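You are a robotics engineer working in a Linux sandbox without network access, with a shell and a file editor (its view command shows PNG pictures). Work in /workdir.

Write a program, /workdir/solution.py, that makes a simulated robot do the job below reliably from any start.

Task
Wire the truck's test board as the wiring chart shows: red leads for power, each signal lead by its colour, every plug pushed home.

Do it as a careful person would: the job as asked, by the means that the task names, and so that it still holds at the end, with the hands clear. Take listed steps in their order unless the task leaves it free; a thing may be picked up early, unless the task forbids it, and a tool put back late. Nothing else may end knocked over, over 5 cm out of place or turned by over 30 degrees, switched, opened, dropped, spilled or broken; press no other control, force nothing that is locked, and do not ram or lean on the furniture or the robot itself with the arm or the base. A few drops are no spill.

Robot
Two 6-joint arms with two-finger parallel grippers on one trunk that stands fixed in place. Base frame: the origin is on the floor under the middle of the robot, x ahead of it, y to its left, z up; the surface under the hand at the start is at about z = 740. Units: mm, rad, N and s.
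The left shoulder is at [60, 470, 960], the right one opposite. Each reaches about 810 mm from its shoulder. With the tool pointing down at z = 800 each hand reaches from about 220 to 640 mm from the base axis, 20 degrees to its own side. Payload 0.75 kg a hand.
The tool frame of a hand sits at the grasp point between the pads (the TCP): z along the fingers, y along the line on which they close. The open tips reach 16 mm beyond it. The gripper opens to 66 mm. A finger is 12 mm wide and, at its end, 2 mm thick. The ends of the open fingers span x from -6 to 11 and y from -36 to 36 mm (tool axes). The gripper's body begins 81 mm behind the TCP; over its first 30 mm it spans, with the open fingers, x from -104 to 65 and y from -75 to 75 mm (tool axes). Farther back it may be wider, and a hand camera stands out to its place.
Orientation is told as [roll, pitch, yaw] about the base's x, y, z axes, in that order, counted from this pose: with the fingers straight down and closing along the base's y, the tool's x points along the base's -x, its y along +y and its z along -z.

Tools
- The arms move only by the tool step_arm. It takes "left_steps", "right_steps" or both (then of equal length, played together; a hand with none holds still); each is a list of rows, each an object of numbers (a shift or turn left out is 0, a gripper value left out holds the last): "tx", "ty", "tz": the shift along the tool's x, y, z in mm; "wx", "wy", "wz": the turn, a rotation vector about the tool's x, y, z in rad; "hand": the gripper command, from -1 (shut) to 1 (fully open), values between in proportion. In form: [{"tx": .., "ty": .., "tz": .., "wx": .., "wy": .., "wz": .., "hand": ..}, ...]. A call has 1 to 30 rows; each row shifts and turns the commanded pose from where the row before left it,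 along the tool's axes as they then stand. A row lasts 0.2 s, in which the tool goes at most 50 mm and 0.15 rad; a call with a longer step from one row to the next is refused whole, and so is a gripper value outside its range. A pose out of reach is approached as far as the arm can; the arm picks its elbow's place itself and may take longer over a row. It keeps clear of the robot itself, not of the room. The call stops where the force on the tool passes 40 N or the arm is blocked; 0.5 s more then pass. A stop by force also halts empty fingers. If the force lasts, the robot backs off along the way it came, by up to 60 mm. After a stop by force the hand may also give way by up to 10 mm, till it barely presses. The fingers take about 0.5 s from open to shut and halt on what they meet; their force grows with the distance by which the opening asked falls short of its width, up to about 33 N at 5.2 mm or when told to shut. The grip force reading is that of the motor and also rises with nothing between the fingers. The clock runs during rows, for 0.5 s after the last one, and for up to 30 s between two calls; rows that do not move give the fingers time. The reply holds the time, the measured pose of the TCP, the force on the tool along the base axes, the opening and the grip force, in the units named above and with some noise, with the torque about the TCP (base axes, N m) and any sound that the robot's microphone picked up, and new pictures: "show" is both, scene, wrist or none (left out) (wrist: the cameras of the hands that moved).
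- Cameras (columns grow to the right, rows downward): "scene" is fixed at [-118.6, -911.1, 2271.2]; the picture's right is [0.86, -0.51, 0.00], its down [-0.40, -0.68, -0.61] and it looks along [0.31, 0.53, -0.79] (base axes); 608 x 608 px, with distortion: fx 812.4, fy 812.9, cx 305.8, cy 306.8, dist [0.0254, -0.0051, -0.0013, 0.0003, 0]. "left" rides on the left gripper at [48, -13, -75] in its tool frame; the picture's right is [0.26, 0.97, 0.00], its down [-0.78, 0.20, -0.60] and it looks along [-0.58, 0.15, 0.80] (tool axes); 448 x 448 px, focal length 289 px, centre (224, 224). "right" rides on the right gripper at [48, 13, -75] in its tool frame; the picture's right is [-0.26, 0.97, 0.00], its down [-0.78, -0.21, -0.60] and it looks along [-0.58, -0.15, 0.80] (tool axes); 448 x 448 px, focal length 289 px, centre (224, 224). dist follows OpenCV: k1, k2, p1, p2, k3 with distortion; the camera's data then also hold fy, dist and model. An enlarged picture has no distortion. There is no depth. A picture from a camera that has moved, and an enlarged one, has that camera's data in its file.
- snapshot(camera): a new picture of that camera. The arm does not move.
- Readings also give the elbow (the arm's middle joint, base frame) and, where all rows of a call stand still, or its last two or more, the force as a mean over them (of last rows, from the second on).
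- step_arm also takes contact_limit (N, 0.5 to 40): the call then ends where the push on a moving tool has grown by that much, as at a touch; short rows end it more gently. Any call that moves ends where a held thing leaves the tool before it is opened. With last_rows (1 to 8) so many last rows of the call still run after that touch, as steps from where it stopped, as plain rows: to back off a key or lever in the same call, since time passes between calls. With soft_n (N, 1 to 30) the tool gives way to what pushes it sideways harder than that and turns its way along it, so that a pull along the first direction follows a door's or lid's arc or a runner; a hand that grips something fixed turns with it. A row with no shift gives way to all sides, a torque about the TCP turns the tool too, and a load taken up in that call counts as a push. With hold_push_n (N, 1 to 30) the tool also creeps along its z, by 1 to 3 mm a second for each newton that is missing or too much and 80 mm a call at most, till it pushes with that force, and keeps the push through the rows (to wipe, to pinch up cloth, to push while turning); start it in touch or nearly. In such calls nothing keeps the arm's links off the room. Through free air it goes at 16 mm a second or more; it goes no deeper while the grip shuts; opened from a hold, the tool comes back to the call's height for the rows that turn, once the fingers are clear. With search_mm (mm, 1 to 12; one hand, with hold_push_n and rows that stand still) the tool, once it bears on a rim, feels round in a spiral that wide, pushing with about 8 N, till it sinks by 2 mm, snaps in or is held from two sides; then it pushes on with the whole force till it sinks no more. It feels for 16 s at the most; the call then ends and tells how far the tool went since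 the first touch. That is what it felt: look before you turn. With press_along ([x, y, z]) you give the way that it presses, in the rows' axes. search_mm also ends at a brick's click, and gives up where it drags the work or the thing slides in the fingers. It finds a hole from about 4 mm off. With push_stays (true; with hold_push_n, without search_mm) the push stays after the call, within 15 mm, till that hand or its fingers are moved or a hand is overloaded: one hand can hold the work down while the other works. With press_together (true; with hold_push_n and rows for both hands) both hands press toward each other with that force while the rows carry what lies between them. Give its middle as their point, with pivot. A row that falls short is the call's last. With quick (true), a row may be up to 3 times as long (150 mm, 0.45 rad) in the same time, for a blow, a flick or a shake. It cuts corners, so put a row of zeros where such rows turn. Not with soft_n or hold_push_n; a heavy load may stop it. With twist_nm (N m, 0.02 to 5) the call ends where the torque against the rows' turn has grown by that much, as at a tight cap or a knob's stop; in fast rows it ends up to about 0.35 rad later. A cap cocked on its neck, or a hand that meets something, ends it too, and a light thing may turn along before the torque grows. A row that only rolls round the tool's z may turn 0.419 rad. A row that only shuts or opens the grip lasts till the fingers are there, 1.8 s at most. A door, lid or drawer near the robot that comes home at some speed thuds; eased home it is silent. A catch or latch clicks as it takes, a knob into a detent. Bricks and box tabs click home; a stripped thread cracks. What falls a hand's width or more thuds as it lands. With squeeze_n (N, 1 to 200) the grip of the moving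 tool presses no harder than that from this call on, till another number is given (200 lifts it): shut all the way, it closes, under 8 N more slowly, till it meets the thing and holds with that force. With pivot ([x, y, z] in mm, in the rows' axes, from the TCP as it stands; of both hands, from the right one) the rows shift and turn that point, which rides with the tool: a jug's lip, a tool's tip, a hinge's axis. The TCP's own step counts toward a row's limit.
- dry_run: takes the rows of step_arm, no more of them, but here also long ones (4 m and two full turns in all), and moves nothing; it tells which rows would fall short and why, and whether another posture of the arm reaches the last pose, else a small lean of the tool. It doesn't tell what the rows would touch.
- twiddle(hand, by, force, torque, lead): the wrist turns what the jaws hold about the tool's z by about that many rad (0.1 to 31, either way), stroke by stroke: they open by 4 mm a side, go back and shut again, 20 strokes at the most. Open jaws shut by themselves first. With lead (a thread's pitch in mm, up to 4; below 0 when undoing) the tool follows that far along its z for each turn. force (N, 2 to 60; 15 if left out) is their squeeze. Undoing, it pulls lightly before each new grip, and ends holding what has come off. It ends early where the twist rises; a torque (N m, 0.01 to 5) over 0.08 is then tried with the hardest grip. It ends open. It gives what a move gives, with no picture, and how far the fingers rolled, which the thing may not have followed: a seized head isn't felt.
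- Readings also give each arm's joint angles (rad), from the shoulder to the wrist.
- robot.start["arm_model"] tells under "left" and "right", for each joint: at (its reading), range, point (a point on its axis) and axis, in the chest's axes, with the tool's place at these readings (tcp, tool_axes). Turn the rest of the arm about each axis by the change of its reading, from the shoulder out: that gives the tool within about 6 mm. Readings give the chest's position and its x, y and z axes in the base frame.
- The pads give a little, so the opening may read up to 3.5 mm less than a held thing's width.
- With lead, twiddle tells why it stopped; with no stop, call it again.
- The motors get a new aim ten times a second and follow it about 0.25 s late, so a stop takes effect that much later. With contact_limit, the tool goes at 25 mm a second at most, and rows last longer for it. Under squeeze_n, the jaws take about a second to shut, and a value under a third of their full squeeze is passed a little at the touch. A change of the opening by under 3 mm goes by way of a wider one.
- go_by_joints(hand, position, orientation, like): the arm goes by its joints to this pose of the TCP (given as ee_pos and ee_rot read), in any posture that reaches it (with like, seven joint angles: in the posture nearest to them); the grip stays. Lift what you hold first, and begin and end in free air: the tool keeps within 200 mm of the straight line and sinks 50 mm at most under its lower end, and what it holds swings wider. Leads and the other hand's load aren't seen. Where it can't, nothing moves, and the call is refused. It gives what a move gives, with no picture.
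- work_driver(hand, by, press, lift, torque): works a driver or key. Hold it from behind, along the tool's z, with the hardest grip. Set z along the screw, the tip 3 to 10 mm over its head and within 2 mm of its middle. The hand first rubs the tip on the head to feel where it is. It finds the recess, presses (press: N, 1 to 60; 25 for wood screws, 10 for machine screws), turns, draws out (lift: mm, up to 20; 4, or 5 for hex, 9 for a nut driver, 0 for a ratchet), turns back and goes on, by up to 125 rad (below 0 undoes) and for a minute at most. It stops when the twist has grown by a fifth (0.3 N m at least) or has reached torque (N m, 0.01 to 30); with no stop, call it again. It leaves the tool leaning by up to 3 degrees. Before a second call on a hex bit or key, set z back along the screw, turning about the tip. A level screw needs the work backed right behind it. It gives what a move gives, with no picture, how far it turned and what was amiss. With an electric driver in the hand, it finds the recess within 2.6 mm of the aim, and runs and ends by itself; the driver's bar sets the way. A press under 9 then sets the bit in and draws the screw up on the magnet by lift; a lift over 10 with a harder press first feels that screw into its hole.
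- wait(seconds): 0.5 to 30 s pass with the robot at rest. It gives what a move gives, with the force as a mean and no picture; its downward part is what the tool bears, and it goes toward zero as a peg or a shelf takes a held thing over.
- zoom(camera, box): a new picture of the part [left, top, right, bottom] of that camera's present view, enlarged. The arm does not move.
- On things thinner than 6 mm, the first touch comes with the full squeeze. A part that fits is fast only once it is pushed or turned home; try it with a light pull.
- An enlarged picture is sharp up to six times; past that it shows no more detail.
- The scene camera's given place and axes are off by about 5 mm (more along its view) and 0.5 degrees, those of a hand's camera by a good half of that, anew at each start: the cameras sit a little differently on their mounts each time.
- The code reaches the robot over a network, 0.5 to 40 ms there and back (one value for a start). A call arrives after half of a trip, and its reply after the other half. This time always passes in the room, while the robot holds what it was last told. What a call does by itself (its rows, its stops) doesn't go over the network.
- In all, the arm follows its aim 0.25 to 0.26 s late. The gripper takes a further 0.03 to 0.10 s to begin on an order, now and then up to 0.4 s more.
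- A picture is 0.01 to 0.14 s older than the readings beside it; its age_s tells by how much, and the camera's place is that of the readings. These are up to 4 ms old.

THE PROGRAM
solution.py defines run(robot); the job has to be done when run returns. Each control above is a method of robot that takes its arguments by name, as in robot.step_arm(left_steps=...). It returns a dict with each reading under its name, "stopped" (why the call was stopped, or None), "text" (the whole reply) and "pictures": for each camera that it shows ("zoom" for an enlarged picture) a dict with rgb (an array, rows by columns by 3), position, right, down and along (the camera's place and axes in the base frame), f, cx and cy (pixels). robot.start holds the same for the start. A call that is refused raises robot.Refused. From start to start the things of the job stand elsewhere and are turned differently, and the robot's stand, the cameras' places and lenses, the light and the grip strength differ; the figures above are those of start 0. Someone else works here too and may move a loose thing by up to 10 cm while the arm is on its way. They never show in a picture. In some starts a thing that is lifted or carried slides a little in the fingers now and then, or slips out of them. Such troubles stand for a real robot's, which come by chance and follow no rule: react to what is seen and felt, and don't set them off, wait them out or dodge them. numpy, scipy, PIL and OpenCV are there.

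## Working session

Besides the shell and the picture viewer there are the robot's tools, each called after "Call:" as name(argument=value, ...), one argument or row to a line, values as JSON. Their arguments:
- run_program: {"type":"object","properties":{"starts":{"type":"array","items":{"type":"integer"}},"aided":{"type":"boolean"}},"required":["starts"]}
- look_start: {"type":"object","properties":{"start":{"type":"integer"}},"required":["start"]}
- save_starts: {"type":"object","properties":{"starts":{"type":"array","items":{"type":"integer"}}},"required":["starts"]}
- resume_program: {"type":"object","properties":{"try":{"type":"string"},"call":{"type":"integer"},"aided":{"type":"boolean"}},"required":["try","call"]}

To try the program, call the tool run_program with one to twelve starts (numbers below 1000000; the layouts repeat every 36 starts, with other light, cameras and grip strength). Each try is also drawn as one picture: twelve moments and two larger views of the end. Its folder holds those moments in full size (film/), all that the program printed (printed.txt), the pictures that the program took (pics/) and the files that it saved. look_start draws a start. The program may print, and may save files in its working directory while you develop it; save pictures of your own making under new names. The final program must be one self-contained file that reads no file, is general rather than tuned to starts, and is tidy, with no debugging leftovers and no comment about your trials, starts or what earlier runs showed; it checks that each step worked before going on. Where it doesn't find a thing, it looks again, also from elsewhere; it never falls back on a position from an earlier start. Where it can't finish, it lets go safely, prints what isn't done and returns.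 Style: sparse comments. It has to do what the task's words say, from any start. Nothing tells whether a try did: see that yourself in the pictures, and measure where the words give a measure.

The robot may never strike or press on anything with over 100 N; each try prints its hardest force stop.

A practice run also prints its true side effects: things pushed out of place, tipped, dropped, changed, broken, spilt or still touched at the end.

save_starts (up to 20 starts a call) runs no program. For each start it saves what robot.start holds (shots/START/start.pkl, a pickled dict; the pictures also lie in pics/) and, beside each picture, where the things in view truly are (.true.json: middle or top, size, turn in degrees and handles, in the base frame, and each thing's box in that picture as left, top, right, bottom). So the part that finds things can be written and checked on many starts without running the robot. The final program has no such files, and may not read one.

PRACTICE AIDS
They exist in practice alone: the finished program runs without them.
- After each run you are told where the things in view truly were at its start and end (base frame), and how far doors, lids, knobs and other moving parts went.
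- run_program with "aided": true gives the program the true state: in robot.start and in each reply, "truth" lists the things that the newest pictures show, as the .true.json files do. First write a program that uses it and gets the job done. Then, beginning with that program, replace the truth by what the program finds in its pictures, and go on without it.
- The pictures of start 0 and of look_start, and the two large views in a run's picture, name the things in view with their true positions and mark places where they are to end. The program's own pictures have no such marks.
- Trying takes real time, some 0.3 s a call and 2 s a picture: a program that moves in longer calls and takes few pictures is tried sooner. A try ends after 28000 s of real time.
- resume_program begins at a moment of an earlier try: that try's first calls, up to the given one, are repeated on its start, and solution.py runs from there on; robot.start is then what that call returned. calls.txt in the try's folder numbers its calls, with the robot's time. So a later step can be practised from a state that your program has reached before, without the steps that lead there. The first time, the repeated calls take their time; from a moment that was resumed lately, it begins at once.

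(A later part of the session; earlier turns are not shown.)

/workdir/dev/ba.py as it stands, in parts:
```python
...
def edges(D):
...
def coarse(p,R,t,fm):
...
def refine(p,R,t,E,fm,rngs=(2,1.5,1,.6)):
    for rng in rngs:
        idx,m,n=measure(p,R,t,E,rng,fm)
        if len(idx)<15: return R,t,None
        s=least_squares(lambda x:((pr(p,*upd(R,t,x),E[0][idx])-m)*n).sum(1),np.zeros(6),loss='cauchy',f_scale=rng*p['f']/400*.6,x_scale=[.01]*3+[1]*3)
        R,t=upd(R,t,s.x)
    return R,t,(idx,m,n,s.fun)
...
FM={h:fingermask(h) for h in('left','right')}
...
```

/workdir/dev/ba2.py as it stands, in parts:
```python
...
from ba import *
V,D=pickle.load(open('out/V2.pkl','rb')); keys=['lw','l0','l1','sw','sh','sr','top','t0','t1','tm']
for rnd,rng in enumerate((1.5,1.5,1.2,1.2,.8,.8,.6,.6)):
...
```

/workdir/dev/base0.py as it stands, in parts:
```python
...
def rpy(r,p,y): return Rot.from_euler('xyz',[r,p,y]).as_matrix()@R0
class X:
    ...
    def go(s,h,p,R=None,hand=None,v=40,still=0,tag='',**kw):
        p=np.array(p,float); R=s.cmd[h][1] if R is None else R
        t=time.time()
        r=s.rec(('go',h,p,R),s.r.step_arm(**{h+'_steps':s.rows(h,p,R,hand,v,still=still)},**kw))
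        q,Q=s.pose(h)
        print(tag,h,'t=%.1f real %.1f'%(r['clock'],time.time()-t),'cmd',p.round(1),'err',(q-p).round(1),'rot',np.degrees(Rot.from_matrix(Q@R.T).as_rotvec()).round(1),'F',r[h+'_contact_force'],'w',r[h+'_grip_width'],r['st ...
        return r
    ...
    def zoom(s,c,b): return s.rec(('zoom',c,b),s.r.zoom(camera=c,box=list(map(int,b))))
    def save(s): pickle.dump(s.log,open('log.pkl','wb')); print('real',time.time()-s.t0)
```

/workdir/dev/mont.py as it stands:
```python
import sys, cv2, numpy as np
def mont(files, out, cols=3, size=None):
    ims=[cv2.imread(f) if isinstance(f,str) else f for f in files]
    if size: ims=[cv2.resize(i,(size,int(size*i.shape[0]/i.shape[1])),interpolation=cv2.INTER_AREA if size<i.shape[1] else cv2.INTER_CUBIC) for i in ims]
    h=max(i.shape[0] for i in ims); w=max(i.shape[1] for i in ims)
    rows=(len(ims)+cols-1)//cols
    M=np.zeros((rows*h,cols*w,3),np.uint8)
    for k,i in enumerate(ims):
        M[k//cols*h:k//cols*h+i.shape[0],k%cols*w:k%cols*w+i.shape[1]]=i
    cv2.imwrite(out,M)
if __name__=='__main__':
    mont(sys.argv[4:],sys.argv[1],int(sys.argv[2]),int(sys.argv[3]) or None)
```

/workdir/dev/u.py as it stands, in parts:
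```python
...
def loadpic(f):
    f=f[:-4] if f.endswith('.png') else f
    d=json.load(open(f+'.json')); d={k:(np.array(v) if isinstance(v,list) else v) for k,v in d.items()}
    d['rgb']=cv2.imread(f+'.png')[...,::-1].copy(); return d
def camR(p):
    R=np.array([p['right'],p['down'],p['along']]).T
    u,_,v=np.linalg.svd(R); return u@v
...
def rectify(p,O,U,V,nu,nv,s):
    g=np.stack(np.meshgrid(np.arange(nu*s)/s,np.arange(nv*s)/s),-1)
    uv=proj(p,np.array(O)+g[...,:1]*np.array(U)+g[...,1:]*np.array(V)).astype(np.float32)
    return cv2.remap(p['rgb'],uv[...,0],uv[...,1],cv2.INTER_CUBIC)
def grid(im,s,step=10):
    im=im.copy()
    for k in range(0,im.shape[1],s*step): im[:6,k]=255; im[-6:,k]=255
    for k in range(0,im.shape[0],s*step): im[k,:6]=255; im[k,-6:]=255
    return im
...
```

View /workdir/out/m.png

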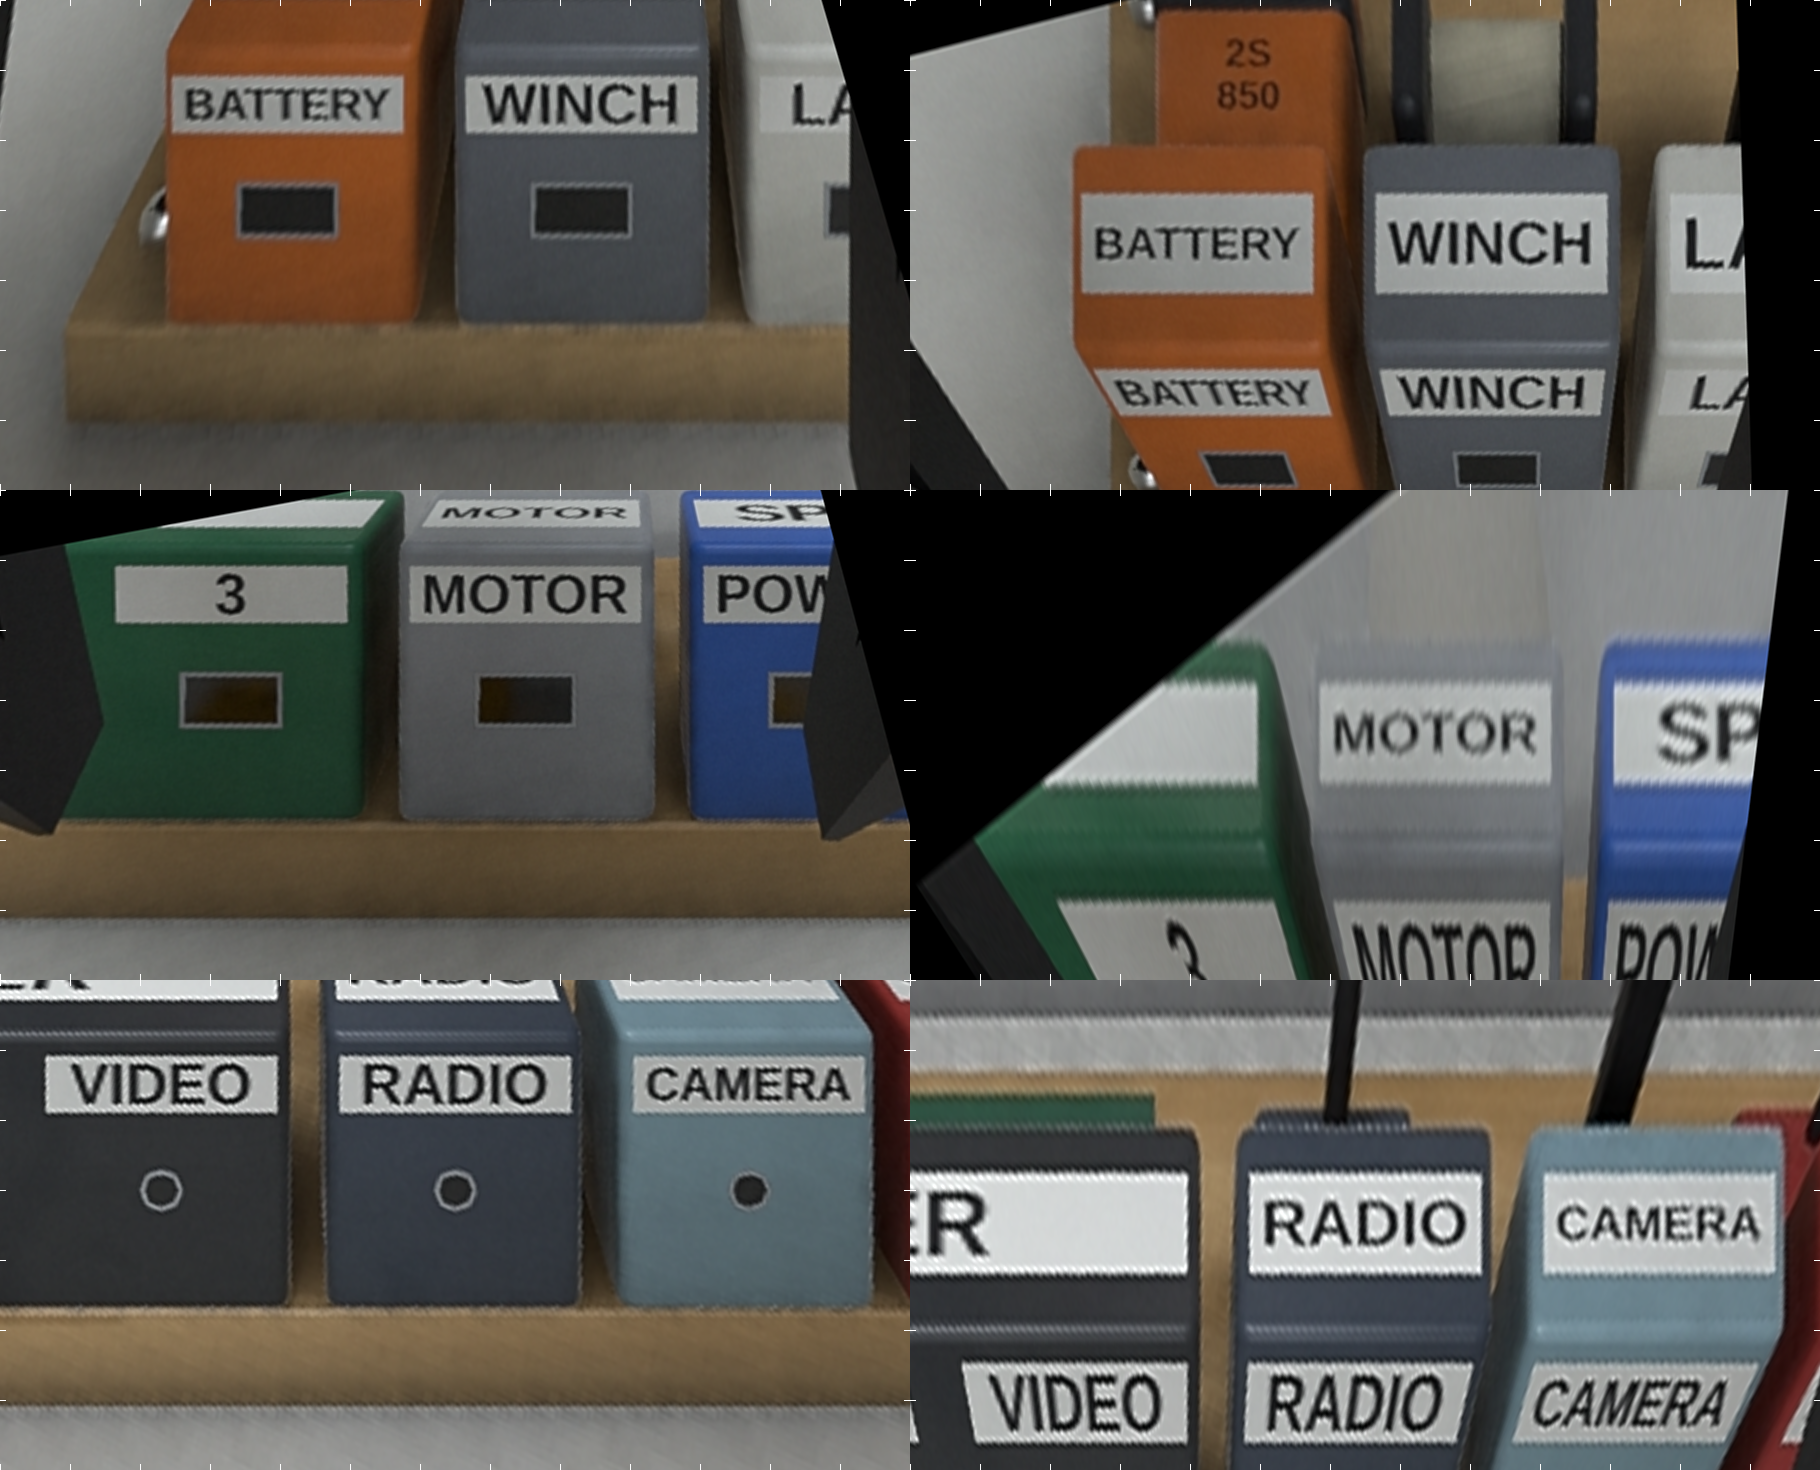

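```bash
cd /workdir; cat dev/base0.py > solution.py; cat >> solution.py <<'E'
def box(x,h,P,size):
    p=x.pic; R=np.array([p['right'],p['down'],p['along']]).T; q=(np.array(P)-p['position'])@R; u=q[:2]/q[2]*p['f']+224
    u=np.clip(u,size/2,448-size/2); return [*(u-size/2),*(u+size/2)]
def run(robot):
    x=X(robot)
    for h,P,views in (('left',[511,215,744],[([500,225,830],0.0),([540,225,850],0.3),([480,215,800],-0.4),([490,150,830],0)]),
                      ('right',[490,-150,744],[([490,-160,830],0.0),([535,-170,850],0.3),([470,-160,800],-0.4),([480,-90,830],-0.1)])):
        for p,pitch in views:
            x.pic=x.go(h,p,rpy(0,pitch,0),still=3,show='wrist')['pictures'][h]
            x.zoom(h,[112,90,336,314]); x.zoom(h,box(x,h,P,112))
        x.go(h,[400,250 if h=='left' else -250,900],rpy(0,0,0))
        x.go(h,[380,250 if h=='left' else -250,900],rpy(0,0.3,0))
        for hand in (1,0,-0.5):
            x.go(h,x.cmd[h][0],hand=hand,still=3,show='wrist'); x.zoom(h,[110,110,340,340])
        x.zoom(h,[170,150,280,260])
        x.go(h,[330,350 if h=='left' else -350,1000],rpy(0,0,0))
    x.save()
E
```

```text
(no output)
```

Call:
run_program(
  starts=[0],
)

```text
start 0: the program ran to its end; ended at 35 s after 44 calls; force stops 0; side effects: none; picture: runs/006_start0/film.png
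truly, at the start (base frame, mm): red power lead middle [377.0, 409.0, 743.0]; power plug middle [472.0, 414.0, 744.0], turned -100.0 degrees; power plug middle [465.0, 373.0, 744.0], turned -100.0 degrees; red power lead middle [420.0, 231.0, 747.0]; power plug middle [511.0, 257.0, 744.0], turned -91.0 degrees; power plug middle [511.0, 215.0, 744.0], turned -91.0 degrees; red power lead middle [360.0, 258.0, 743.0]; power plug middle [447.0, 218.0, 744.0], turned -127.0 degrees; power plug middle [421.0, 185.0, 744.0], turned -127.0 degrees; red power lead middle [393.0, 137.0, 743.0]; power plug middle [487.0, 153.0, 744.0], turned -93.0 degrees; power plug middle [485.0, 111.0, 744.0], turned -93.0 degrees; red power lead middle [385.0, 54.0, 743.0]; power plug middle [479.0, 66.0, 744.0], turned -95.0 degrees; power plug middle [475.0, 25.0, 744.0], turned -95.0 degrees; black signal lead middle [413.0, -182.0, 742.0]
truly, at the end (base frame, mm): red power lead middle [377.0, 409.0, 743.0]; power plug middle [472.0, 414.0, 744.0], turned -100.0 degrees; power plug middle [465.0, 373.0, 744.0], turned -100.0 degrees; red power lead middle [420.0, 231.0, 747.0]; power plug middle [511.0, 257.0, 744.0], turned -91.0 degrees; power plug middle [511.0, 215.0, 744.0], turned -91.0 degrees; red power lead middle [360.0, 258.0, 743.0]; power plug middle [447.0, 218.0, 744.0], turned -127.0 degrees; power plug middle [421.0, 185.0, 744.0], turned -127.0 degrees; red power lead middle [393.0, 137.0, 743.0]; power plug middle [487.0, 153.0, 744.0], turned -93.0 degrees; power plug middle [485.0, 111.0, 744.0], turned -93.0 degrees; red power lead middle [385.0, 54.0, 743.0]; power plug middle [479.0, 66.0, 744.0], turned -95.0 degrees; power plug middle [475.0, 25.0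, 744.0], turned -95.0 degrees; black signal lead middle [413.0, -182.0, 742.0]
 left t=2.6 real 1.8 cmd [500. 225. 830.] err [-2.2 -1.4  0.6] rot [-0.2  0.3  0.3] F [-2.0, 1.7, 0.0] w 65.9 None
 left t=4.4 real 1.3 cmd [540. 225. 850.] err [ 0.8 -2.8  0. ] rot [-0.4  0.2  0. ] F [-6.5, 3.0, 0.2] w 65.9 None
 left t=6.9 real 1.3 cmd [480. 215. 800.] err [ 0.2  0.8 -8.3] rot [0.3 1.  0.2] F [2.5, -2.5, -1.5] w 65.9 None
 left t=8.9 real 1.1 cmd [490. 150. 830.] err [-0.4 -0.1 -0.3] rot [-0.3  0.1  0.2] F [-3.2, 2.8, 0.1] w 65.9 None
 left t=10.4 real 0.6 cmd [400. 250. 900.] err [ 2.8 -4.4 -5.2] rot [-0.   0.7  0.1] F [1.4, -1.6, 0.0] w 65.9 None
 left t=11.5 real 0.5 cmd [380. 250. 900.] err [-0.8 -1.5  1.4] rot [-0.4 -0.3 -0.4] F [-2.3, 1.6, 0.8] w 65.9 None
 left t=12.9 real 1.0 cmd [380. 250. 900.] err [-0.7 -1.4  1.5] rot [-0.4  0.  -0.3] F [-2.2, 1.7, 0.4] w 65.9 None
 left t=14.5 real 0.8 cmd [380. 250. 900.] err [-0.6 -1.5  1.5] rot [-0.4  0.  -0.3] F [-1.7, 1.3, 0.6] w 32.9 None
 left t=16.1 real 0.9 cmd [380. 250. 900.] err [-0.4 -1.5  1.5] rot [-0.4  0.  -0.3] F [-1.3, 0.4, 0.2] w 15.9 None
 left t=17.7 real 0.6 cmd [ 330.  350. 1000.] err [ 2.6 -2.1 -0.9] rot [-0.7  0.4  0.2] F [2.8, -1.0, 0.5] w 15.9 None
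 right t=20.5 real 1.6 cmd [ 490. -160.  830.] err [-2.4 -1.3  2.7] rot [-0.2  0.7 -0.2] F [-2.1, -1.9, 1.1] w 65.9 None
 right t=21.8 real 1.1 cmd [ 535. -170.  850.] err [-9.1  1.5 -6.3] rot [-0.2 -1.7 -0.2] F [-0.9, -0.4, -0.1] w 65.9 None
 right t=24.4 real 1.5 cmd [ 470. -160.  800.] err [ -7.1  -2.  -13.4] rot [-1.  -1.5 -0.2] F [-0.9, -0.6, -0.8] w 65.9 None
 right t=26.2 real 1.0 cmd [480. -90. 830.] err [-6.1 -1.3 -4.4] rot [ 0.1 -2.7 -0.4] F [-2.1, -2.9, 0.0] w 65.9 None
 right t=27.9 real 0.7 cmd [ 400. -250.  900.] err [ -9.2   3.4 -14.4] rot [ 0.2 -2.5 -0.4] F [2.3, 1.0, -1.0] w 65.9 None
 right t=29.0 real 0.5 cmd [ 380. -250.  900.] err [-10.7   2.6  -9.6] rot [ 0.3 -2.7  0.1] F [-2.9, -1.5, -0.5] w 65.9 None
 right t=30.4 real 1.0 cmd [ 380. -250.  900.] err [-10.7   2.8  -9.4] rot [ 0.3 -2.7  0.1] F [-2.0, -1.5, 0.7] w 65.9 None
 right t=32.0 real 0.8 cmd [ 380. -250.  900.] err [-10.4   2.7  -9.3] rot [ 0.6 -2.6  0.1] F [-0.8, -1.2, -1.4] w 32.9 None
 right t=33.6 real 0.8 cmd [ 380. -250.  900.] err [-10.2   2.3  -9.3] rot [ 0.4 -2.6  0.1] F [-1.5, -1.1, 0.0] w 17.0 None
 right t=35.0 real 0.6 cmd [ 330. -350. 1000.] err [-12.1   5.7 -14.9] rot [ 0.5 -2.4 -0.2] F [1.6, 0.9, 0.3] w 17.0 None
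real 29.391741514205933
```

```bash
cd /workdir; d=$(ls -d runs/* | tail -1); ls $d/pics/*.png | xargs -n1 basename | tr '\n' ' '; python3 - <<E
import glob,sys
sys.path.insert(0,'dev')
from mont import mont
z=sorted(glob.glob('$d/pics/*zoom.png'))
mont([z[i] for i in (1,3,5,7,13,15,17,19,8,10,11,23)],'out/m.png',4)
E
```

```text
000_left.png 000_right.png 000_scene.png 001_left.png 002_zoom.png 003_zoom.png 004_left.png 005_zoom.png 006_zoom.png 007_left.png 009_zoom.png 010_zoom.png 011_left.png 012_zoom.png 013_zoom.png 016_left.png 018_zoom.png 019_left.png 020_zoom.png 021_left.png 022_zoom.png 023_zoom.png 025_right.png 027_zoom.png 028_zoom.png 029_right.png 030_zoom.png 031_zoom.png 032_right.png 033_zoom.png 034_zoom.png 035_right.png 037_zoom.png 038_zoom.png 041_right.png 042_zoom.png 043_right.png 045_zoom.png 046_right.png 047_zoom.png 048_zoom.png 
```

View /workdir/out/m.png

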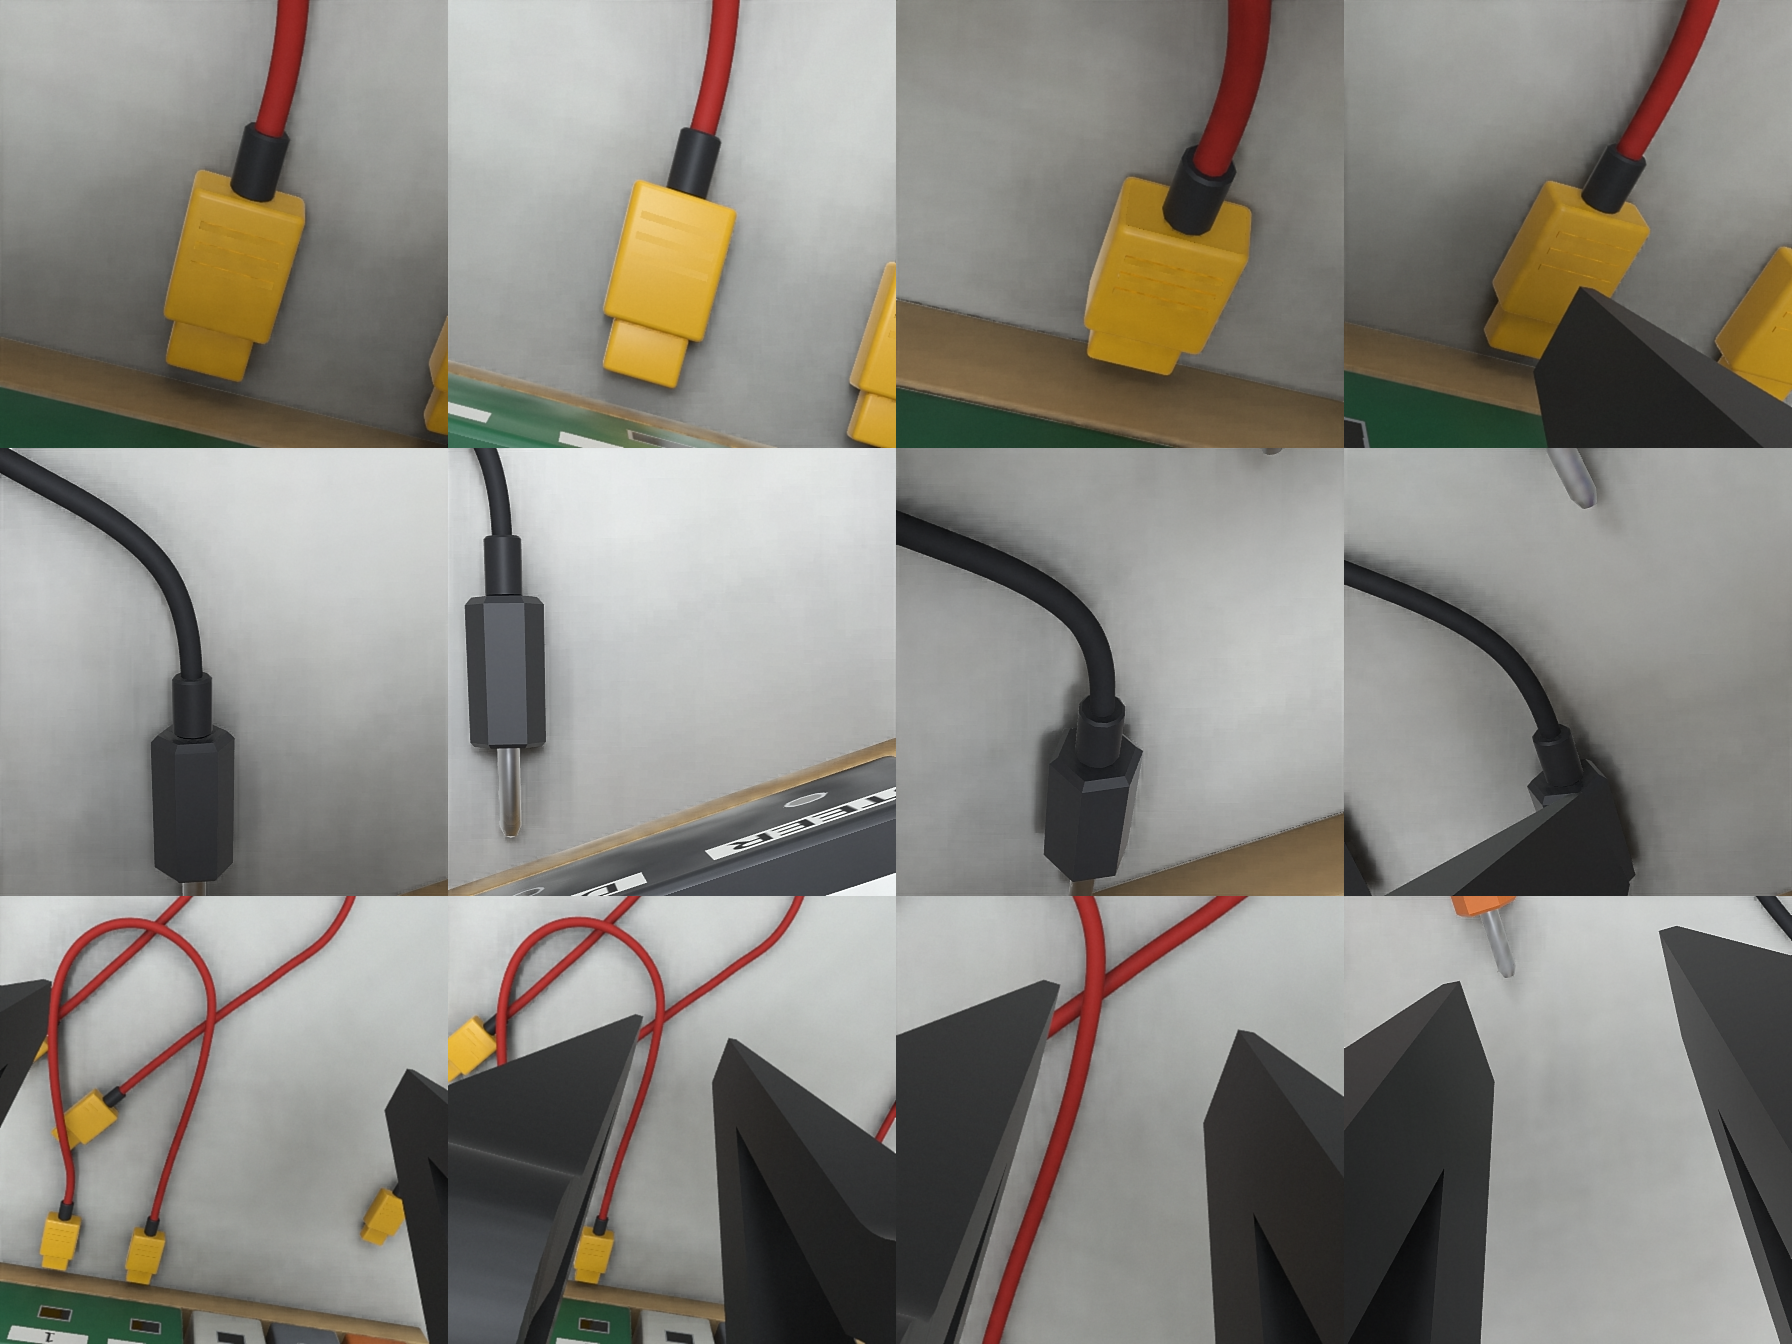

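```bash
cd /workdir; cat > dev/m1.py <<'E'
import sys; sys.path.insert(0,'dev')
from ba import *
V,D=pickle.load(open('out/V2.pkl','rb')); E=edges(D)
d='runs/006_start0/pics/'; o=[]
for h,B,a,b,c,P in(('left',[541,-4,773],'004_left','005_zoom','006_zoom',[-10,240]),('left',[541,-4,773],'001_left','002_zoom','003_zoom',[-10,240]),('right',[540,-14,773],'029_right','030_zoom','031_zoom',[-10,-160]),('right',[540,-14,773],'025_right','027_zoom','028_zoom',[-10,-160])):
    p=loadpic(d+a); R,t,s=coarse(p,camR(p),p['position']-B,FM[h]); R,t,r=refine(p,R,t,E,FM[h]); R,t,r=refine(loadpic(d+b),R,t,E,FM[h],(1,.6,.6)); print(s,t,len(r[0]))
    q={**loadpic(d+c),'position':t,'right':R[:,0],'down':R[:,1],'along':R[:,2]}
    z=-27.5 if h=='left' else -27
    o.append(grid(rectify(q,[P[0],P[1],z],[0,-1,0],[-1,0,0],40 ,60,12),12,5))
save('m',np.hstack(o))
E
python3 dev/m1.py
```

```text
Traceback (most recent call last):
  File "/workdir/dev/m1.py", line 6, in <module>
    p=loadpic(d+a); R,t,s=coarse(p,camR(p),p['position']-B,FM[h]); R,t,r=refine(p,R,t,E,FM[h]); R,t,r=refine(loadpic(d+b),R,t,E,FM[h],(1,.6,.6)); print(s,t,len(r[0]))
                                                                                                                                                                ~^^^
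TypeError: 'NoneType' object is not subscriptable
```

View /workdir/out/m.png

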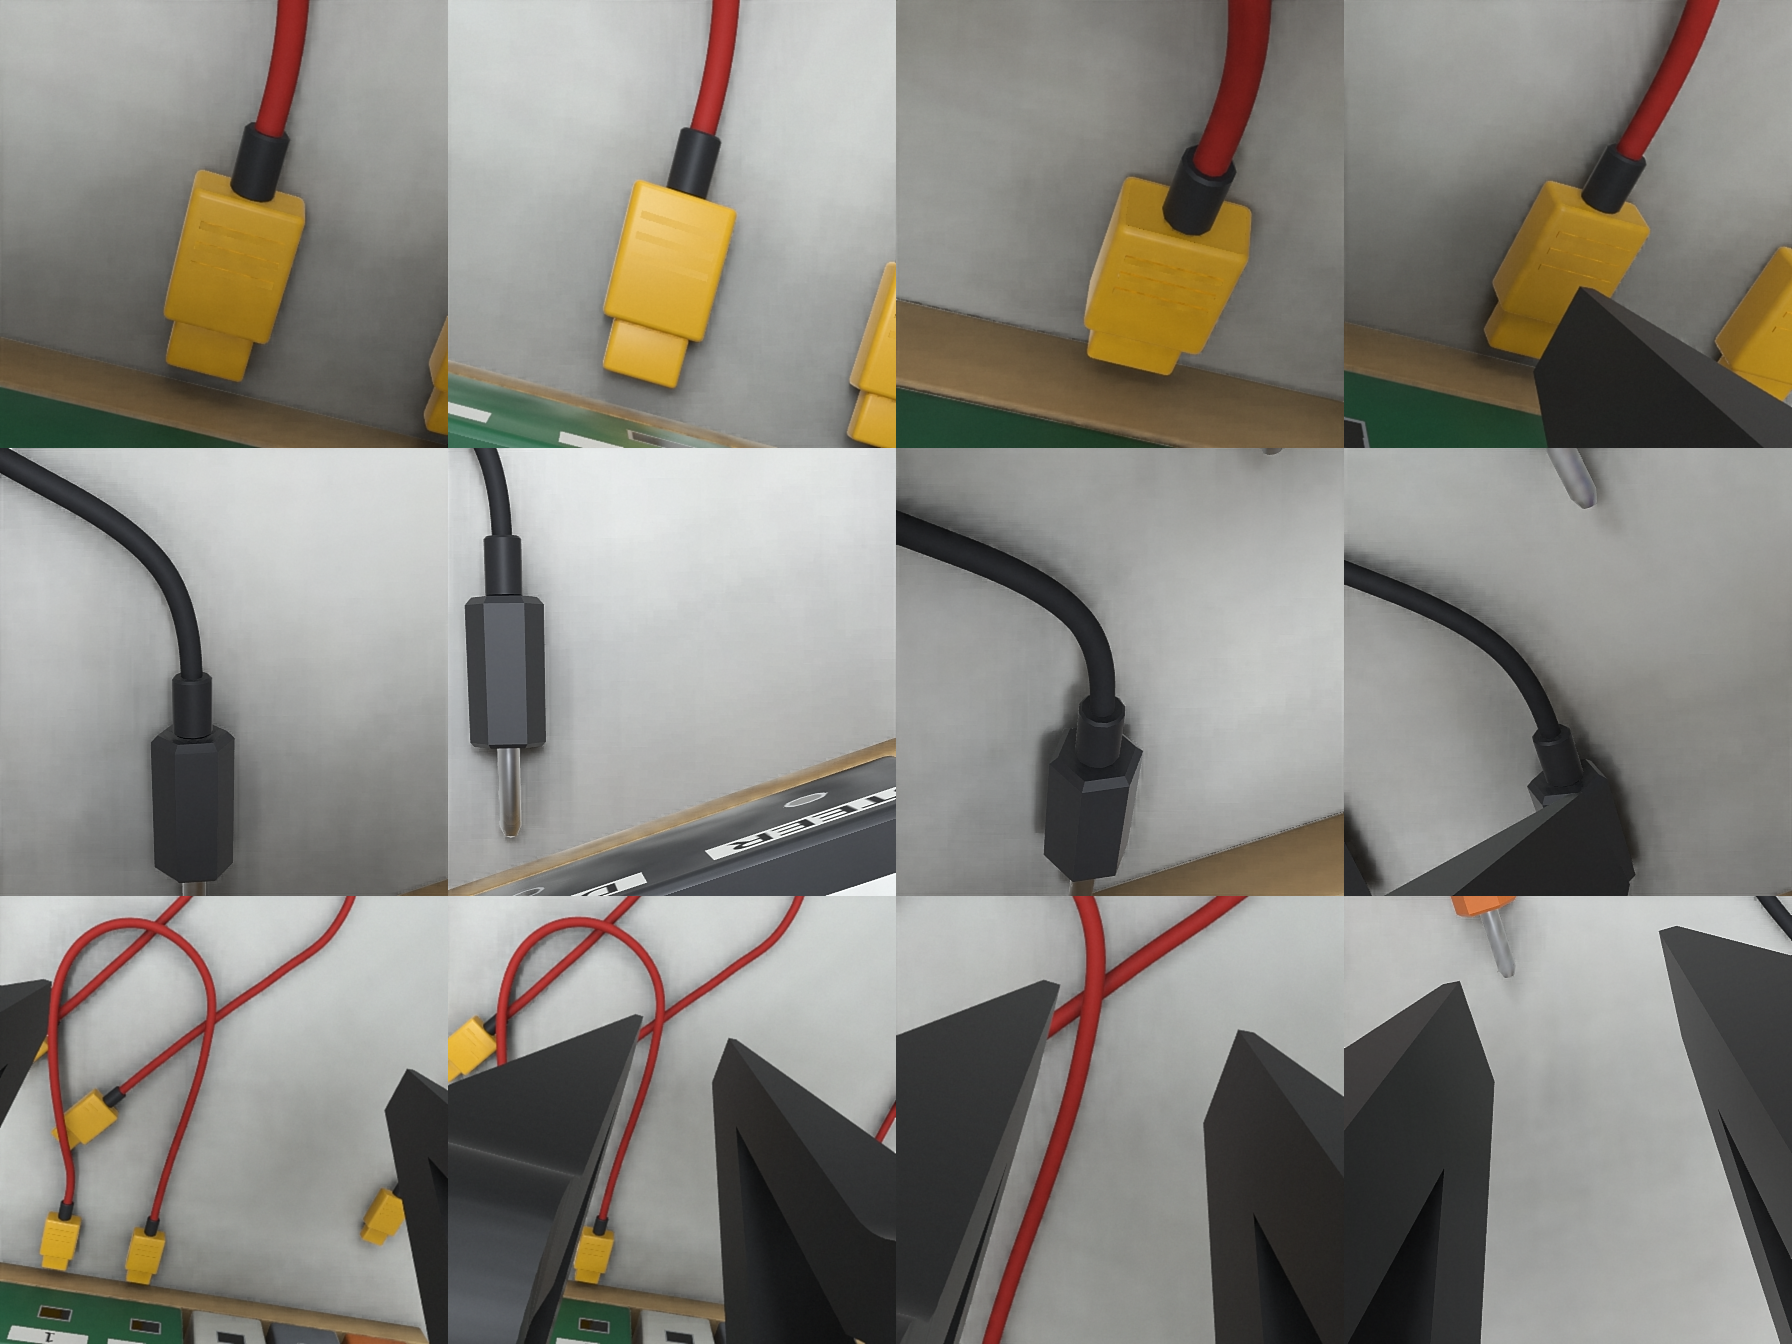

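```bash
cd /workdir; cat > dev/kin.py <<'E'
from u import *
R0=np.diag([-1.,1,-1])
def rpy(r,p,y): return Rot.from_euler('xyz',[r,p,y]).as_matrix()@R0
def T(R,p):
    M=np.eye(4); M[:3,:3]=R; M[:3,3]=p; return M
def rv(v): return cv2.Rodrigues(np.asarray(v,float))[0]
def lg(R): return Rot.from_matrix(R).as_rotvec()
J=[0,1,3,4,5,6]
class Kin:
    def __init__(s,start,h):
        m=start['arm_model'][h]; s.q0=np.array(m['at'])[J]; s.lim=np.array(m['range'])[J]
        s.pt=np.array(m['point'])[J]+[0,0,960]; s.ax=np.array(m['axis'])[J]; s.ax/=np.linalg.norm(s.ax,axis=1)[:,None]
        u,_,v=np.linalg.svd(np.array(m['tool_axes']).T); s.T0=T(u@v,np.array(m['tcp'])+[0,0,960])
    def fk(s,q):
        M=np.eye(4); A=[];P=[]
        for a,p,d in zip(s.ax,s.pt,q-s.q0):
            A.append(M[:3,:3]@a); P.append(M[:3,:3]@p+M[:3,3]); R=rv(a*d); M=M@T(R,p-R@p)
        M=M@s.T0; A=np.array(A); s.P=np.array(P); s.A=A
        return M,np.vstack([np.cross(A,M[:3,3]-s.P).T,A.T])
    def ik(s,M,q):
        q=np.array(q,float)
        for i in range(30):
            N,Jc=s.fk(q); e=np.r_[M[:3,3]-N[:3,3],lg(M[:3,:3]@N[:3,:3].T)]
            d=np.linalg.solve(Jc,e); q+=d/max(1,abs(d).max()/.3)
            if abs(d).max()<1e-6: break
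        return q
E
python3 - <<'E'
import sys; sys.path.insert(0,'dev')
from kin import *
st=pickle.load(open('shots/0/start.pkl','rb')); K=Kin(st,'left')
L=pickle.load(open('runs/004_start0/log.pkl','rb')); np.set_printoptions(precision=1)
for t,r in L[:45]:
    q=np.array(r['left_joint angles'])[J]; M=T(rpy(*r['left_ee_rot']),r['left_ee_pos'])
    qm=K.ik(M,q); qc=K.ik(T(t[3],t[2]),q)
    if t is L[0][0]: q1=qc
    print(t[2],'cmd',(qc-q1)*1000,'meas',(qm-q1)*1000,'err',(qc-qm)*1000,'fk',K.fk(q)[0][:3,3]-M[:3,3])
E
```

```text
[430. 250. 860.] cmd [0. 0. 0. 0. 0. 0.] meas [  2.8  -3.2 -13.2   1.8  13.1  -0.1] err [ -2.8   3.2  13.2  -1.8 -13.1   0.1] fk [ 0.2 -0.2  0.1]
[430. 250. 860.] cmd [ 0.  0.  0. -0. -0.  0.] meas [  3.   -2.2 -12.9   1.8  11.8   0.1] err [ -3.    2.2  12.9  -1.8 -11.8  -0.1] fk [ 0.5 -0.3  0.2]
[430. 250. 860.] cmd [-0.  0. -0. -0.  0. -0.] meas [  3.9  -1.9 -11.    1.8   9.7   1. ] err [-3.9  1.9 11.  -1.8 -9.7 -1. ] fk [0.3 0.3 0.2]
[430. 251. 860.] cmd [-2.  -1.4  2.4 -0.  -1.  -2. ] meas [ 1.9 -2.1 -7.7  3.   8.3 -6.6] err [-3.9  0.6 10.1 -3.  -9.3  4.6] fk [ 0.   0.1 -0. ]
[430. 252. 860.] cmd [-4.  -2.9  4.8 -0.  -1.9 -4. ] meas [ -1.7  -1.9  -6.9   3.    7.3 -10.2] err [-2.3 -1.  11.6 -3.  -9.2  6.2] fk [-0.2 -0.5  0.3]
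[430. 253. 860.] cmd [-6.  -4.3  7.2 -0.  -2.9 -6. ] meas [ -3.8  -1.8  -4.    3.2   6.5 -12.4] err [-2.2 -2.5 11.1 -3.2 -9.4  6.4] fk [0.2 0.2 0.3]
[430. 254. 860.] cmd [-8.  -5.7  9.5 -0.  -3.8 -8. ] meas [ -5.6  -1.7  -3.3   3.2   5.8 -14.2] err [-2.5 -4.  12.8 -3.2 -9.6  6.1] fk [-0.1  0.   0. ]
[430. 255. 860.] cmd [-10.   -7.1  11.9  -0.   -4.7 -10. ] meas [ -7.7  -1.8   1.8   5.    5.6 -17.3] err [ -2.3  -5.4  10.1  -5.  -10.3   7.2] fk [ 0.6 -0.1  0.5]
[430. 254. 860.] cmd [-8.  -5.7  9.5 -0.  -3.8 -8. ] meas [ -7.9  -1.9   2.    5.    5.5 -17.5] err [-0.1 -3.8  7.5 -5.  -9.3  9.4] fk [ 0.6 -0.2  0.5]
[430. 253. 860.] cmd [-6.  -4.3  7.2 -0.  -2.9 -6. ] meas [ -7.8  -2.1   2.4   5.    5.3 -17.4] err [ 1.8 -2.2  4.7 -5.  -8.2 11.3] fk [0.1 0.2 0. ]
[430. 252. 860.] cmd [-4.  -2.9  4.8 -0.  -1.9 -4. ] meas [ -7.   -1.6   1.5   4.1   6.1 -12.1] err [ 3.  -1.3  3.3 -4.1 -8.1  8.1] fk [0.7 0.  0.5]
[430. 251. 860.] cmd [-2.  -1.4  2.4 -0.  -1.  -2. ] meas [ -6.9  -1.2   0.9   4.1   6.4 -12. ] err [ 4.9 -0.2  1.5 -4.1 -7.4 10. ] fk [0.6 0.1 0.5]
[430. 250. 860.] cmd [-0.  0. -0.  0.  0. -0.] meas [-2.7 -1.7  1.2  2.9  4.8 -8.2] err [ 2.7  1.7 -1.2 -2.9 -4.8  8.2] fk [ 0.1 -0.2  0.4]
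[430. 249. 860.] cmd [ 2.   1.4 -2.4  0.   1.   2. ] meas [-1.7 -1.9 -0.6  3.3  5.5 -7.4] err [ 3.7  3.4 -1.8 -3.3 -4.6  9.4] fk [0.2 0.3 0.1]
[430. 248. 860.] cmd [ 4.   2.9 -4.8  0.   1.9  4. ] meas [ 0.8  0.6 -4.8  3.3  7.2 -4.9] err [ 3.2  2.3 -0.  -3.3 -5.2  8.9] fk [-0.2 -0.2  0.3]
[430. 247. 860.] cmd [ 6.   4.3 -7.3  0.   2.9  6. ] meas [ 2.7  0.8 -4.8  3.4  6.9 -3. ] err [ 3.3  3.6 -2.5 -3.3 -4.   9. ] fk [0.  0.1 0.4]
[430. 247. 861.] cmd [ 6.   2.7 -8.4  0.   5.7  6. ] meas [ 3.4  1.5 -8.6  2.9 11.5 -2.1] err [ 2.6  1.2  0.3 -2.9 -5.8  8. ] fk [0.2 0.3 0.4]
[430. 247. 862.] cmd [ 6.   1.  -9.5  0.   8.4  6. ] meas [  3.7   1.7 -12.1   2.9  14.7  -1.7] err [ 2.3 -0.7  2.6 -2.9 -6.3  7.7] fk [-0.3  0.7  0.2]
[430. 247. 863.] cmd [  6.   -0.6 -10.6   0.   11.2   6. ] meas [  3.3   1.2 -11.7   4.1  16.5  -2.7] err [ 2.6 -1.9  1.1 -4.1 -5.3  8.7] fk [0.5 0.3 0.6]
[430. 247. 864.] cmd [  6.   -2.2 -11.7   0.   13.9   6. ] meas [  2.8   0.2 -12.3   4.1  18.1  -3.2] err [ 3.2 -2.5  0.6 -4.1 -4.2  9.2] fk [0.3 0.1 0.8]
[430. 247. 865.] cmd [  6.   -3.9 -12.8  -0.   16.7   6. ] meas [  2.9   0.9 -14.2   4.5  23.8  -3.3] err [ 3.1 -4.8  1.4 -4.5 -7.1  9.3] fk [0.3 0.3 0.6]
[430. 247. 864.] cmd [  6.   -2.2 -11.7   0.   13.9   6. ] meas [  2.9   1.1 -15.    4.4  24.3  -3.3] err [  3.   -3.4   3.3  -4.4 -10.4   9.2] fk [0.2 0.4 0.5]
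[430. 247. 863.] cmd [  6.   -0.6 -10.6   0.   11.2   6. ] meas [  2.9   1.  -15.1   4.4  24.6  -3.3] err [  3.   -1.6   4.5  -4.4 -13.4   9.2] fk [0.2 0.4 0.4]
[430. 247. 862.] cmd [ 6.   1.  -9.5  0.   8.4  6. ] meas [  3.6   0.8 -14.8   3.3  22.8  -2.1] err [  2.4   0.3   5.3  -3.3 -14.3   8. ] fk [0.3 0.3 0.4]
[430. 247. 861.] cmd [ 6.   2.7 -8.4  0.   5.7  6. ] meas [  4.    2.3 -16.9   2.9  18.9  -0.5] err [  2.    0.4   8.5  -2.9 -13.2   6.4] fk [-0.6  0.6 -0.4]
[430. 247. 860.] cmd [ 6.   4.3 -7.3  0.   2.9  6. ] meas [  3.8   3.1 -15.9   2.9  17.2  -0.7] err [  2.2   1.3   8.7  -2.9 -14.2   6.6] fk [-0.4  0.4 -0.7]
[430. 247. 859.] cmd [ 6.   6.  -6.2  0.   0.2  6. ] meas [  4.1   3.2 -15.7   3.2  13.2  -0.5] err [  1.9   2.9   9.5  -3.2 -13.1   6.4] fk [ 0.2  0.3 -0.1]
[430. 247. 858.] cmd [ 6.   7.7 -5.1  0.  -2.6  6. ] meas [  3.8   5.6 -16.7   4.3  13.5  -1.3] err [  2.1   2.1  11.6  -4.3 -16.1   7.3] fk [-0.6 -0.2 -0.2]
[430. 247. 857.] cmd [ 6.   9.4 -4.   0.  -5.3  6. ] meas [  4.1   6.9 -14.6   4.2   7.9  -1. ] err [  1.9   2.5  10.6  -4.2 -13.2   7. ] fk [-0.3 -0.3  0. ]
[431. 247. 857.] cmd [ 4.8 11.8 -8.1  0.  -3.7  4.8] meas [  4.1   7.5 -15.2   4.2   7.9  -0.9] err [  0.6   4.3   7.1  -4.2 -11.6   5.7] fk [-0.4 -0.2  0.1]
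[432. 247. 857.] cmd [  3.6  14.2 -12.1   0.   -2.    3.6] meas [  3.8  10.  -17.5   4.3   9.9  -1.3] err [ -0.2   4.2   5.4  -4.3 -12.    4.9] fk [-0.6 -0.2 -0.2]
[433. 247. 857.] cmd [  2.4  16.6 -16.2   0.   -0.4   2.4] meas [  3.8  10.5 -16.4   4.4   8.3  -1.4] err [-1.3  6.1  0.1 -4.3 -8.7  3.8] fk [-0.  -0.5 -0.1]
[434. 247. 857.] cmd [  1.2  19.  -20.3   0.    1.3   1.2] meas [  3.6  13.7 -18.7   4.9   8.3  -3.8] err [-2.4  5.3 -1.6 -4.9 -7.   5.1] fk [-0.3 -0.3 -0.1]
[435. 247. 857.] cmd [  0.1  21.5 -24.4  -0.    2.9   0.1] meas [  4.3  15.2 -22.    3.8   8.3  -2.5] err [-4.3  6.3 -2.4 -3.8 -5.4  2.6] fk [-0.3 -0.2 -0.4]
[434. 247. 857.] cmd [  1.2  19.  -20.3   0.    1.3   1.2] meas [  4.4  15.6 -22.6   3.8   8.6  -2.5] err [-3.2  3.4  2.3 -3.8 -7.3  3.7] fk [-0.4 -0.1 -0.4]
[433. 247. 857.] cmd [  2.4  16.6 -16.2   0.   -0.4   2.4] meas [  4.4  16.1 -22.3   3.8   7.8  -2.5] err [-2.   0.5  6.1 -3.8 -8.2  4.9] fk [ 0.   0.7 -0.1]
[432. 247. 857.] cmd [  3.6  14.2 -12.1   0.   -2.    3.6] meas [  4.4  16.1 -22.3   3.8   7.8  -2.5] err [-0.8 -1.9 10.2 -3.8 -9.8  6. ] fk [ 0.   0.7 -0.1]
[431. 247. 857.] cmd [ 4.8 11.8 -8.1  0.  -3.7  4.8] meas [  4.4  16.3 -22.2   3.8   7.5  -2.5] err [  0.4  -4.5  14.1  -3.8 -11.2   7.2] fk [0.  0.7 0. ]
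[430. 247. 857.] cmd [ 6.   9.4 -4.   0.  -5.3  6. ] meas [  3.4  16.  -20.7   4.9   7.9  -4. ] err [  2.5  -6.7  16.6  -4.9 -13.2  10. ] fk [0.4 0.2 0.3]
[429. 247. 857.] cmd [ 7.2  7.  -0.   0.  -7.   7.2] meas [  3.6  16.  -20.1   4.9   7.5  -3.9] err [  3.6  -9.   20.1  -4.9 -14.4  11.1] fk [ 0.2 -0.7  0.4]
[428. 247. 857.] cmd [ 8.4  4.6  4.   0.  -8.6  8.4] meas [ 4.8 16.3 -9.1  3.4  1.5  1.1] err [  3.6 -11.7  13.1  -3.4 -10.1   7.3] fk [ 0.1 -0.3  0.3]
[427. 247. 857.] cmd [  9.6   2.2   8.    0.  -10.2   9.6] meas [ 5.2 16.6 -8.1  3.4  0.2  1.5] err [  4.4 -14.5  16.1  -3.4 -10.4   8.1] fk [-0.1  0.1  0.2]
[500. 330. 810.] cmd [-228.4  175.5 -112.2   -0.2  -63.2 -228.3] meas [-227.7  168.3  -98.9    5.8  -63.6 -233. ] err [ -0.7   7.2 -13.4  -6.    0.4   4.7] fk [-0.4 -0.2 -0.3]
[500. 330. 810.] cmd [-228.4  175.5 -112.2   -0.2  -63.2 -228.3] meas [-228.1  170.  -100.4   14.   -69.  -238.1] err [ -0.2   5.4 -11.8 -14.2   5.8   9.8] fk [ 0.3 -0.4  0.2]
[500. 330. 810.] cmd [-167.7   24.5  236.7 -349.1 -614.1  126.1] meas [-167.4   42.1  230.6 -332.3 -608.9  120.8] err [ -0.3 -17.6   6.1 -16.9  -5.2   5.2] fk [0.2 0.1 0.3]
```

```bash
cd /workdir; python3 - <<'E'
import sys; sys.path.insert(0,'dev')
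from u import *
d='runs/006_start0/pics/'; o=[]
for f in('016_left','019_left','021_left','018_zoom','020_zoom','022_zoom'):
    im=loadpic(d+f)['rgb']; im=(255*(im/255.)**.55).astype(np.uint8); im=cv2.resize(im,(672,672),interpolation=cv2.INTER_CUBIC); o.append(im)
save('m',np.vstack([np.hstack(o[:3]),np.hstack(o[3:])]))
print({k:v for k,v in loadpic(d+'018_zoom').items() if k!='rgb'})
E
```

```text
{'position': array([355.8, 236.5, 986.9]), 'right': array([-0.24,  0.97,  0.07]), 'down': array([0.92, 0.2 , 0.34]), 'along': array([ 0.31,  0.15, -0.94]), 'f': 562.2, 'cx': 222.1, 'cy': 222.1, 'age_s': 0.025}
```

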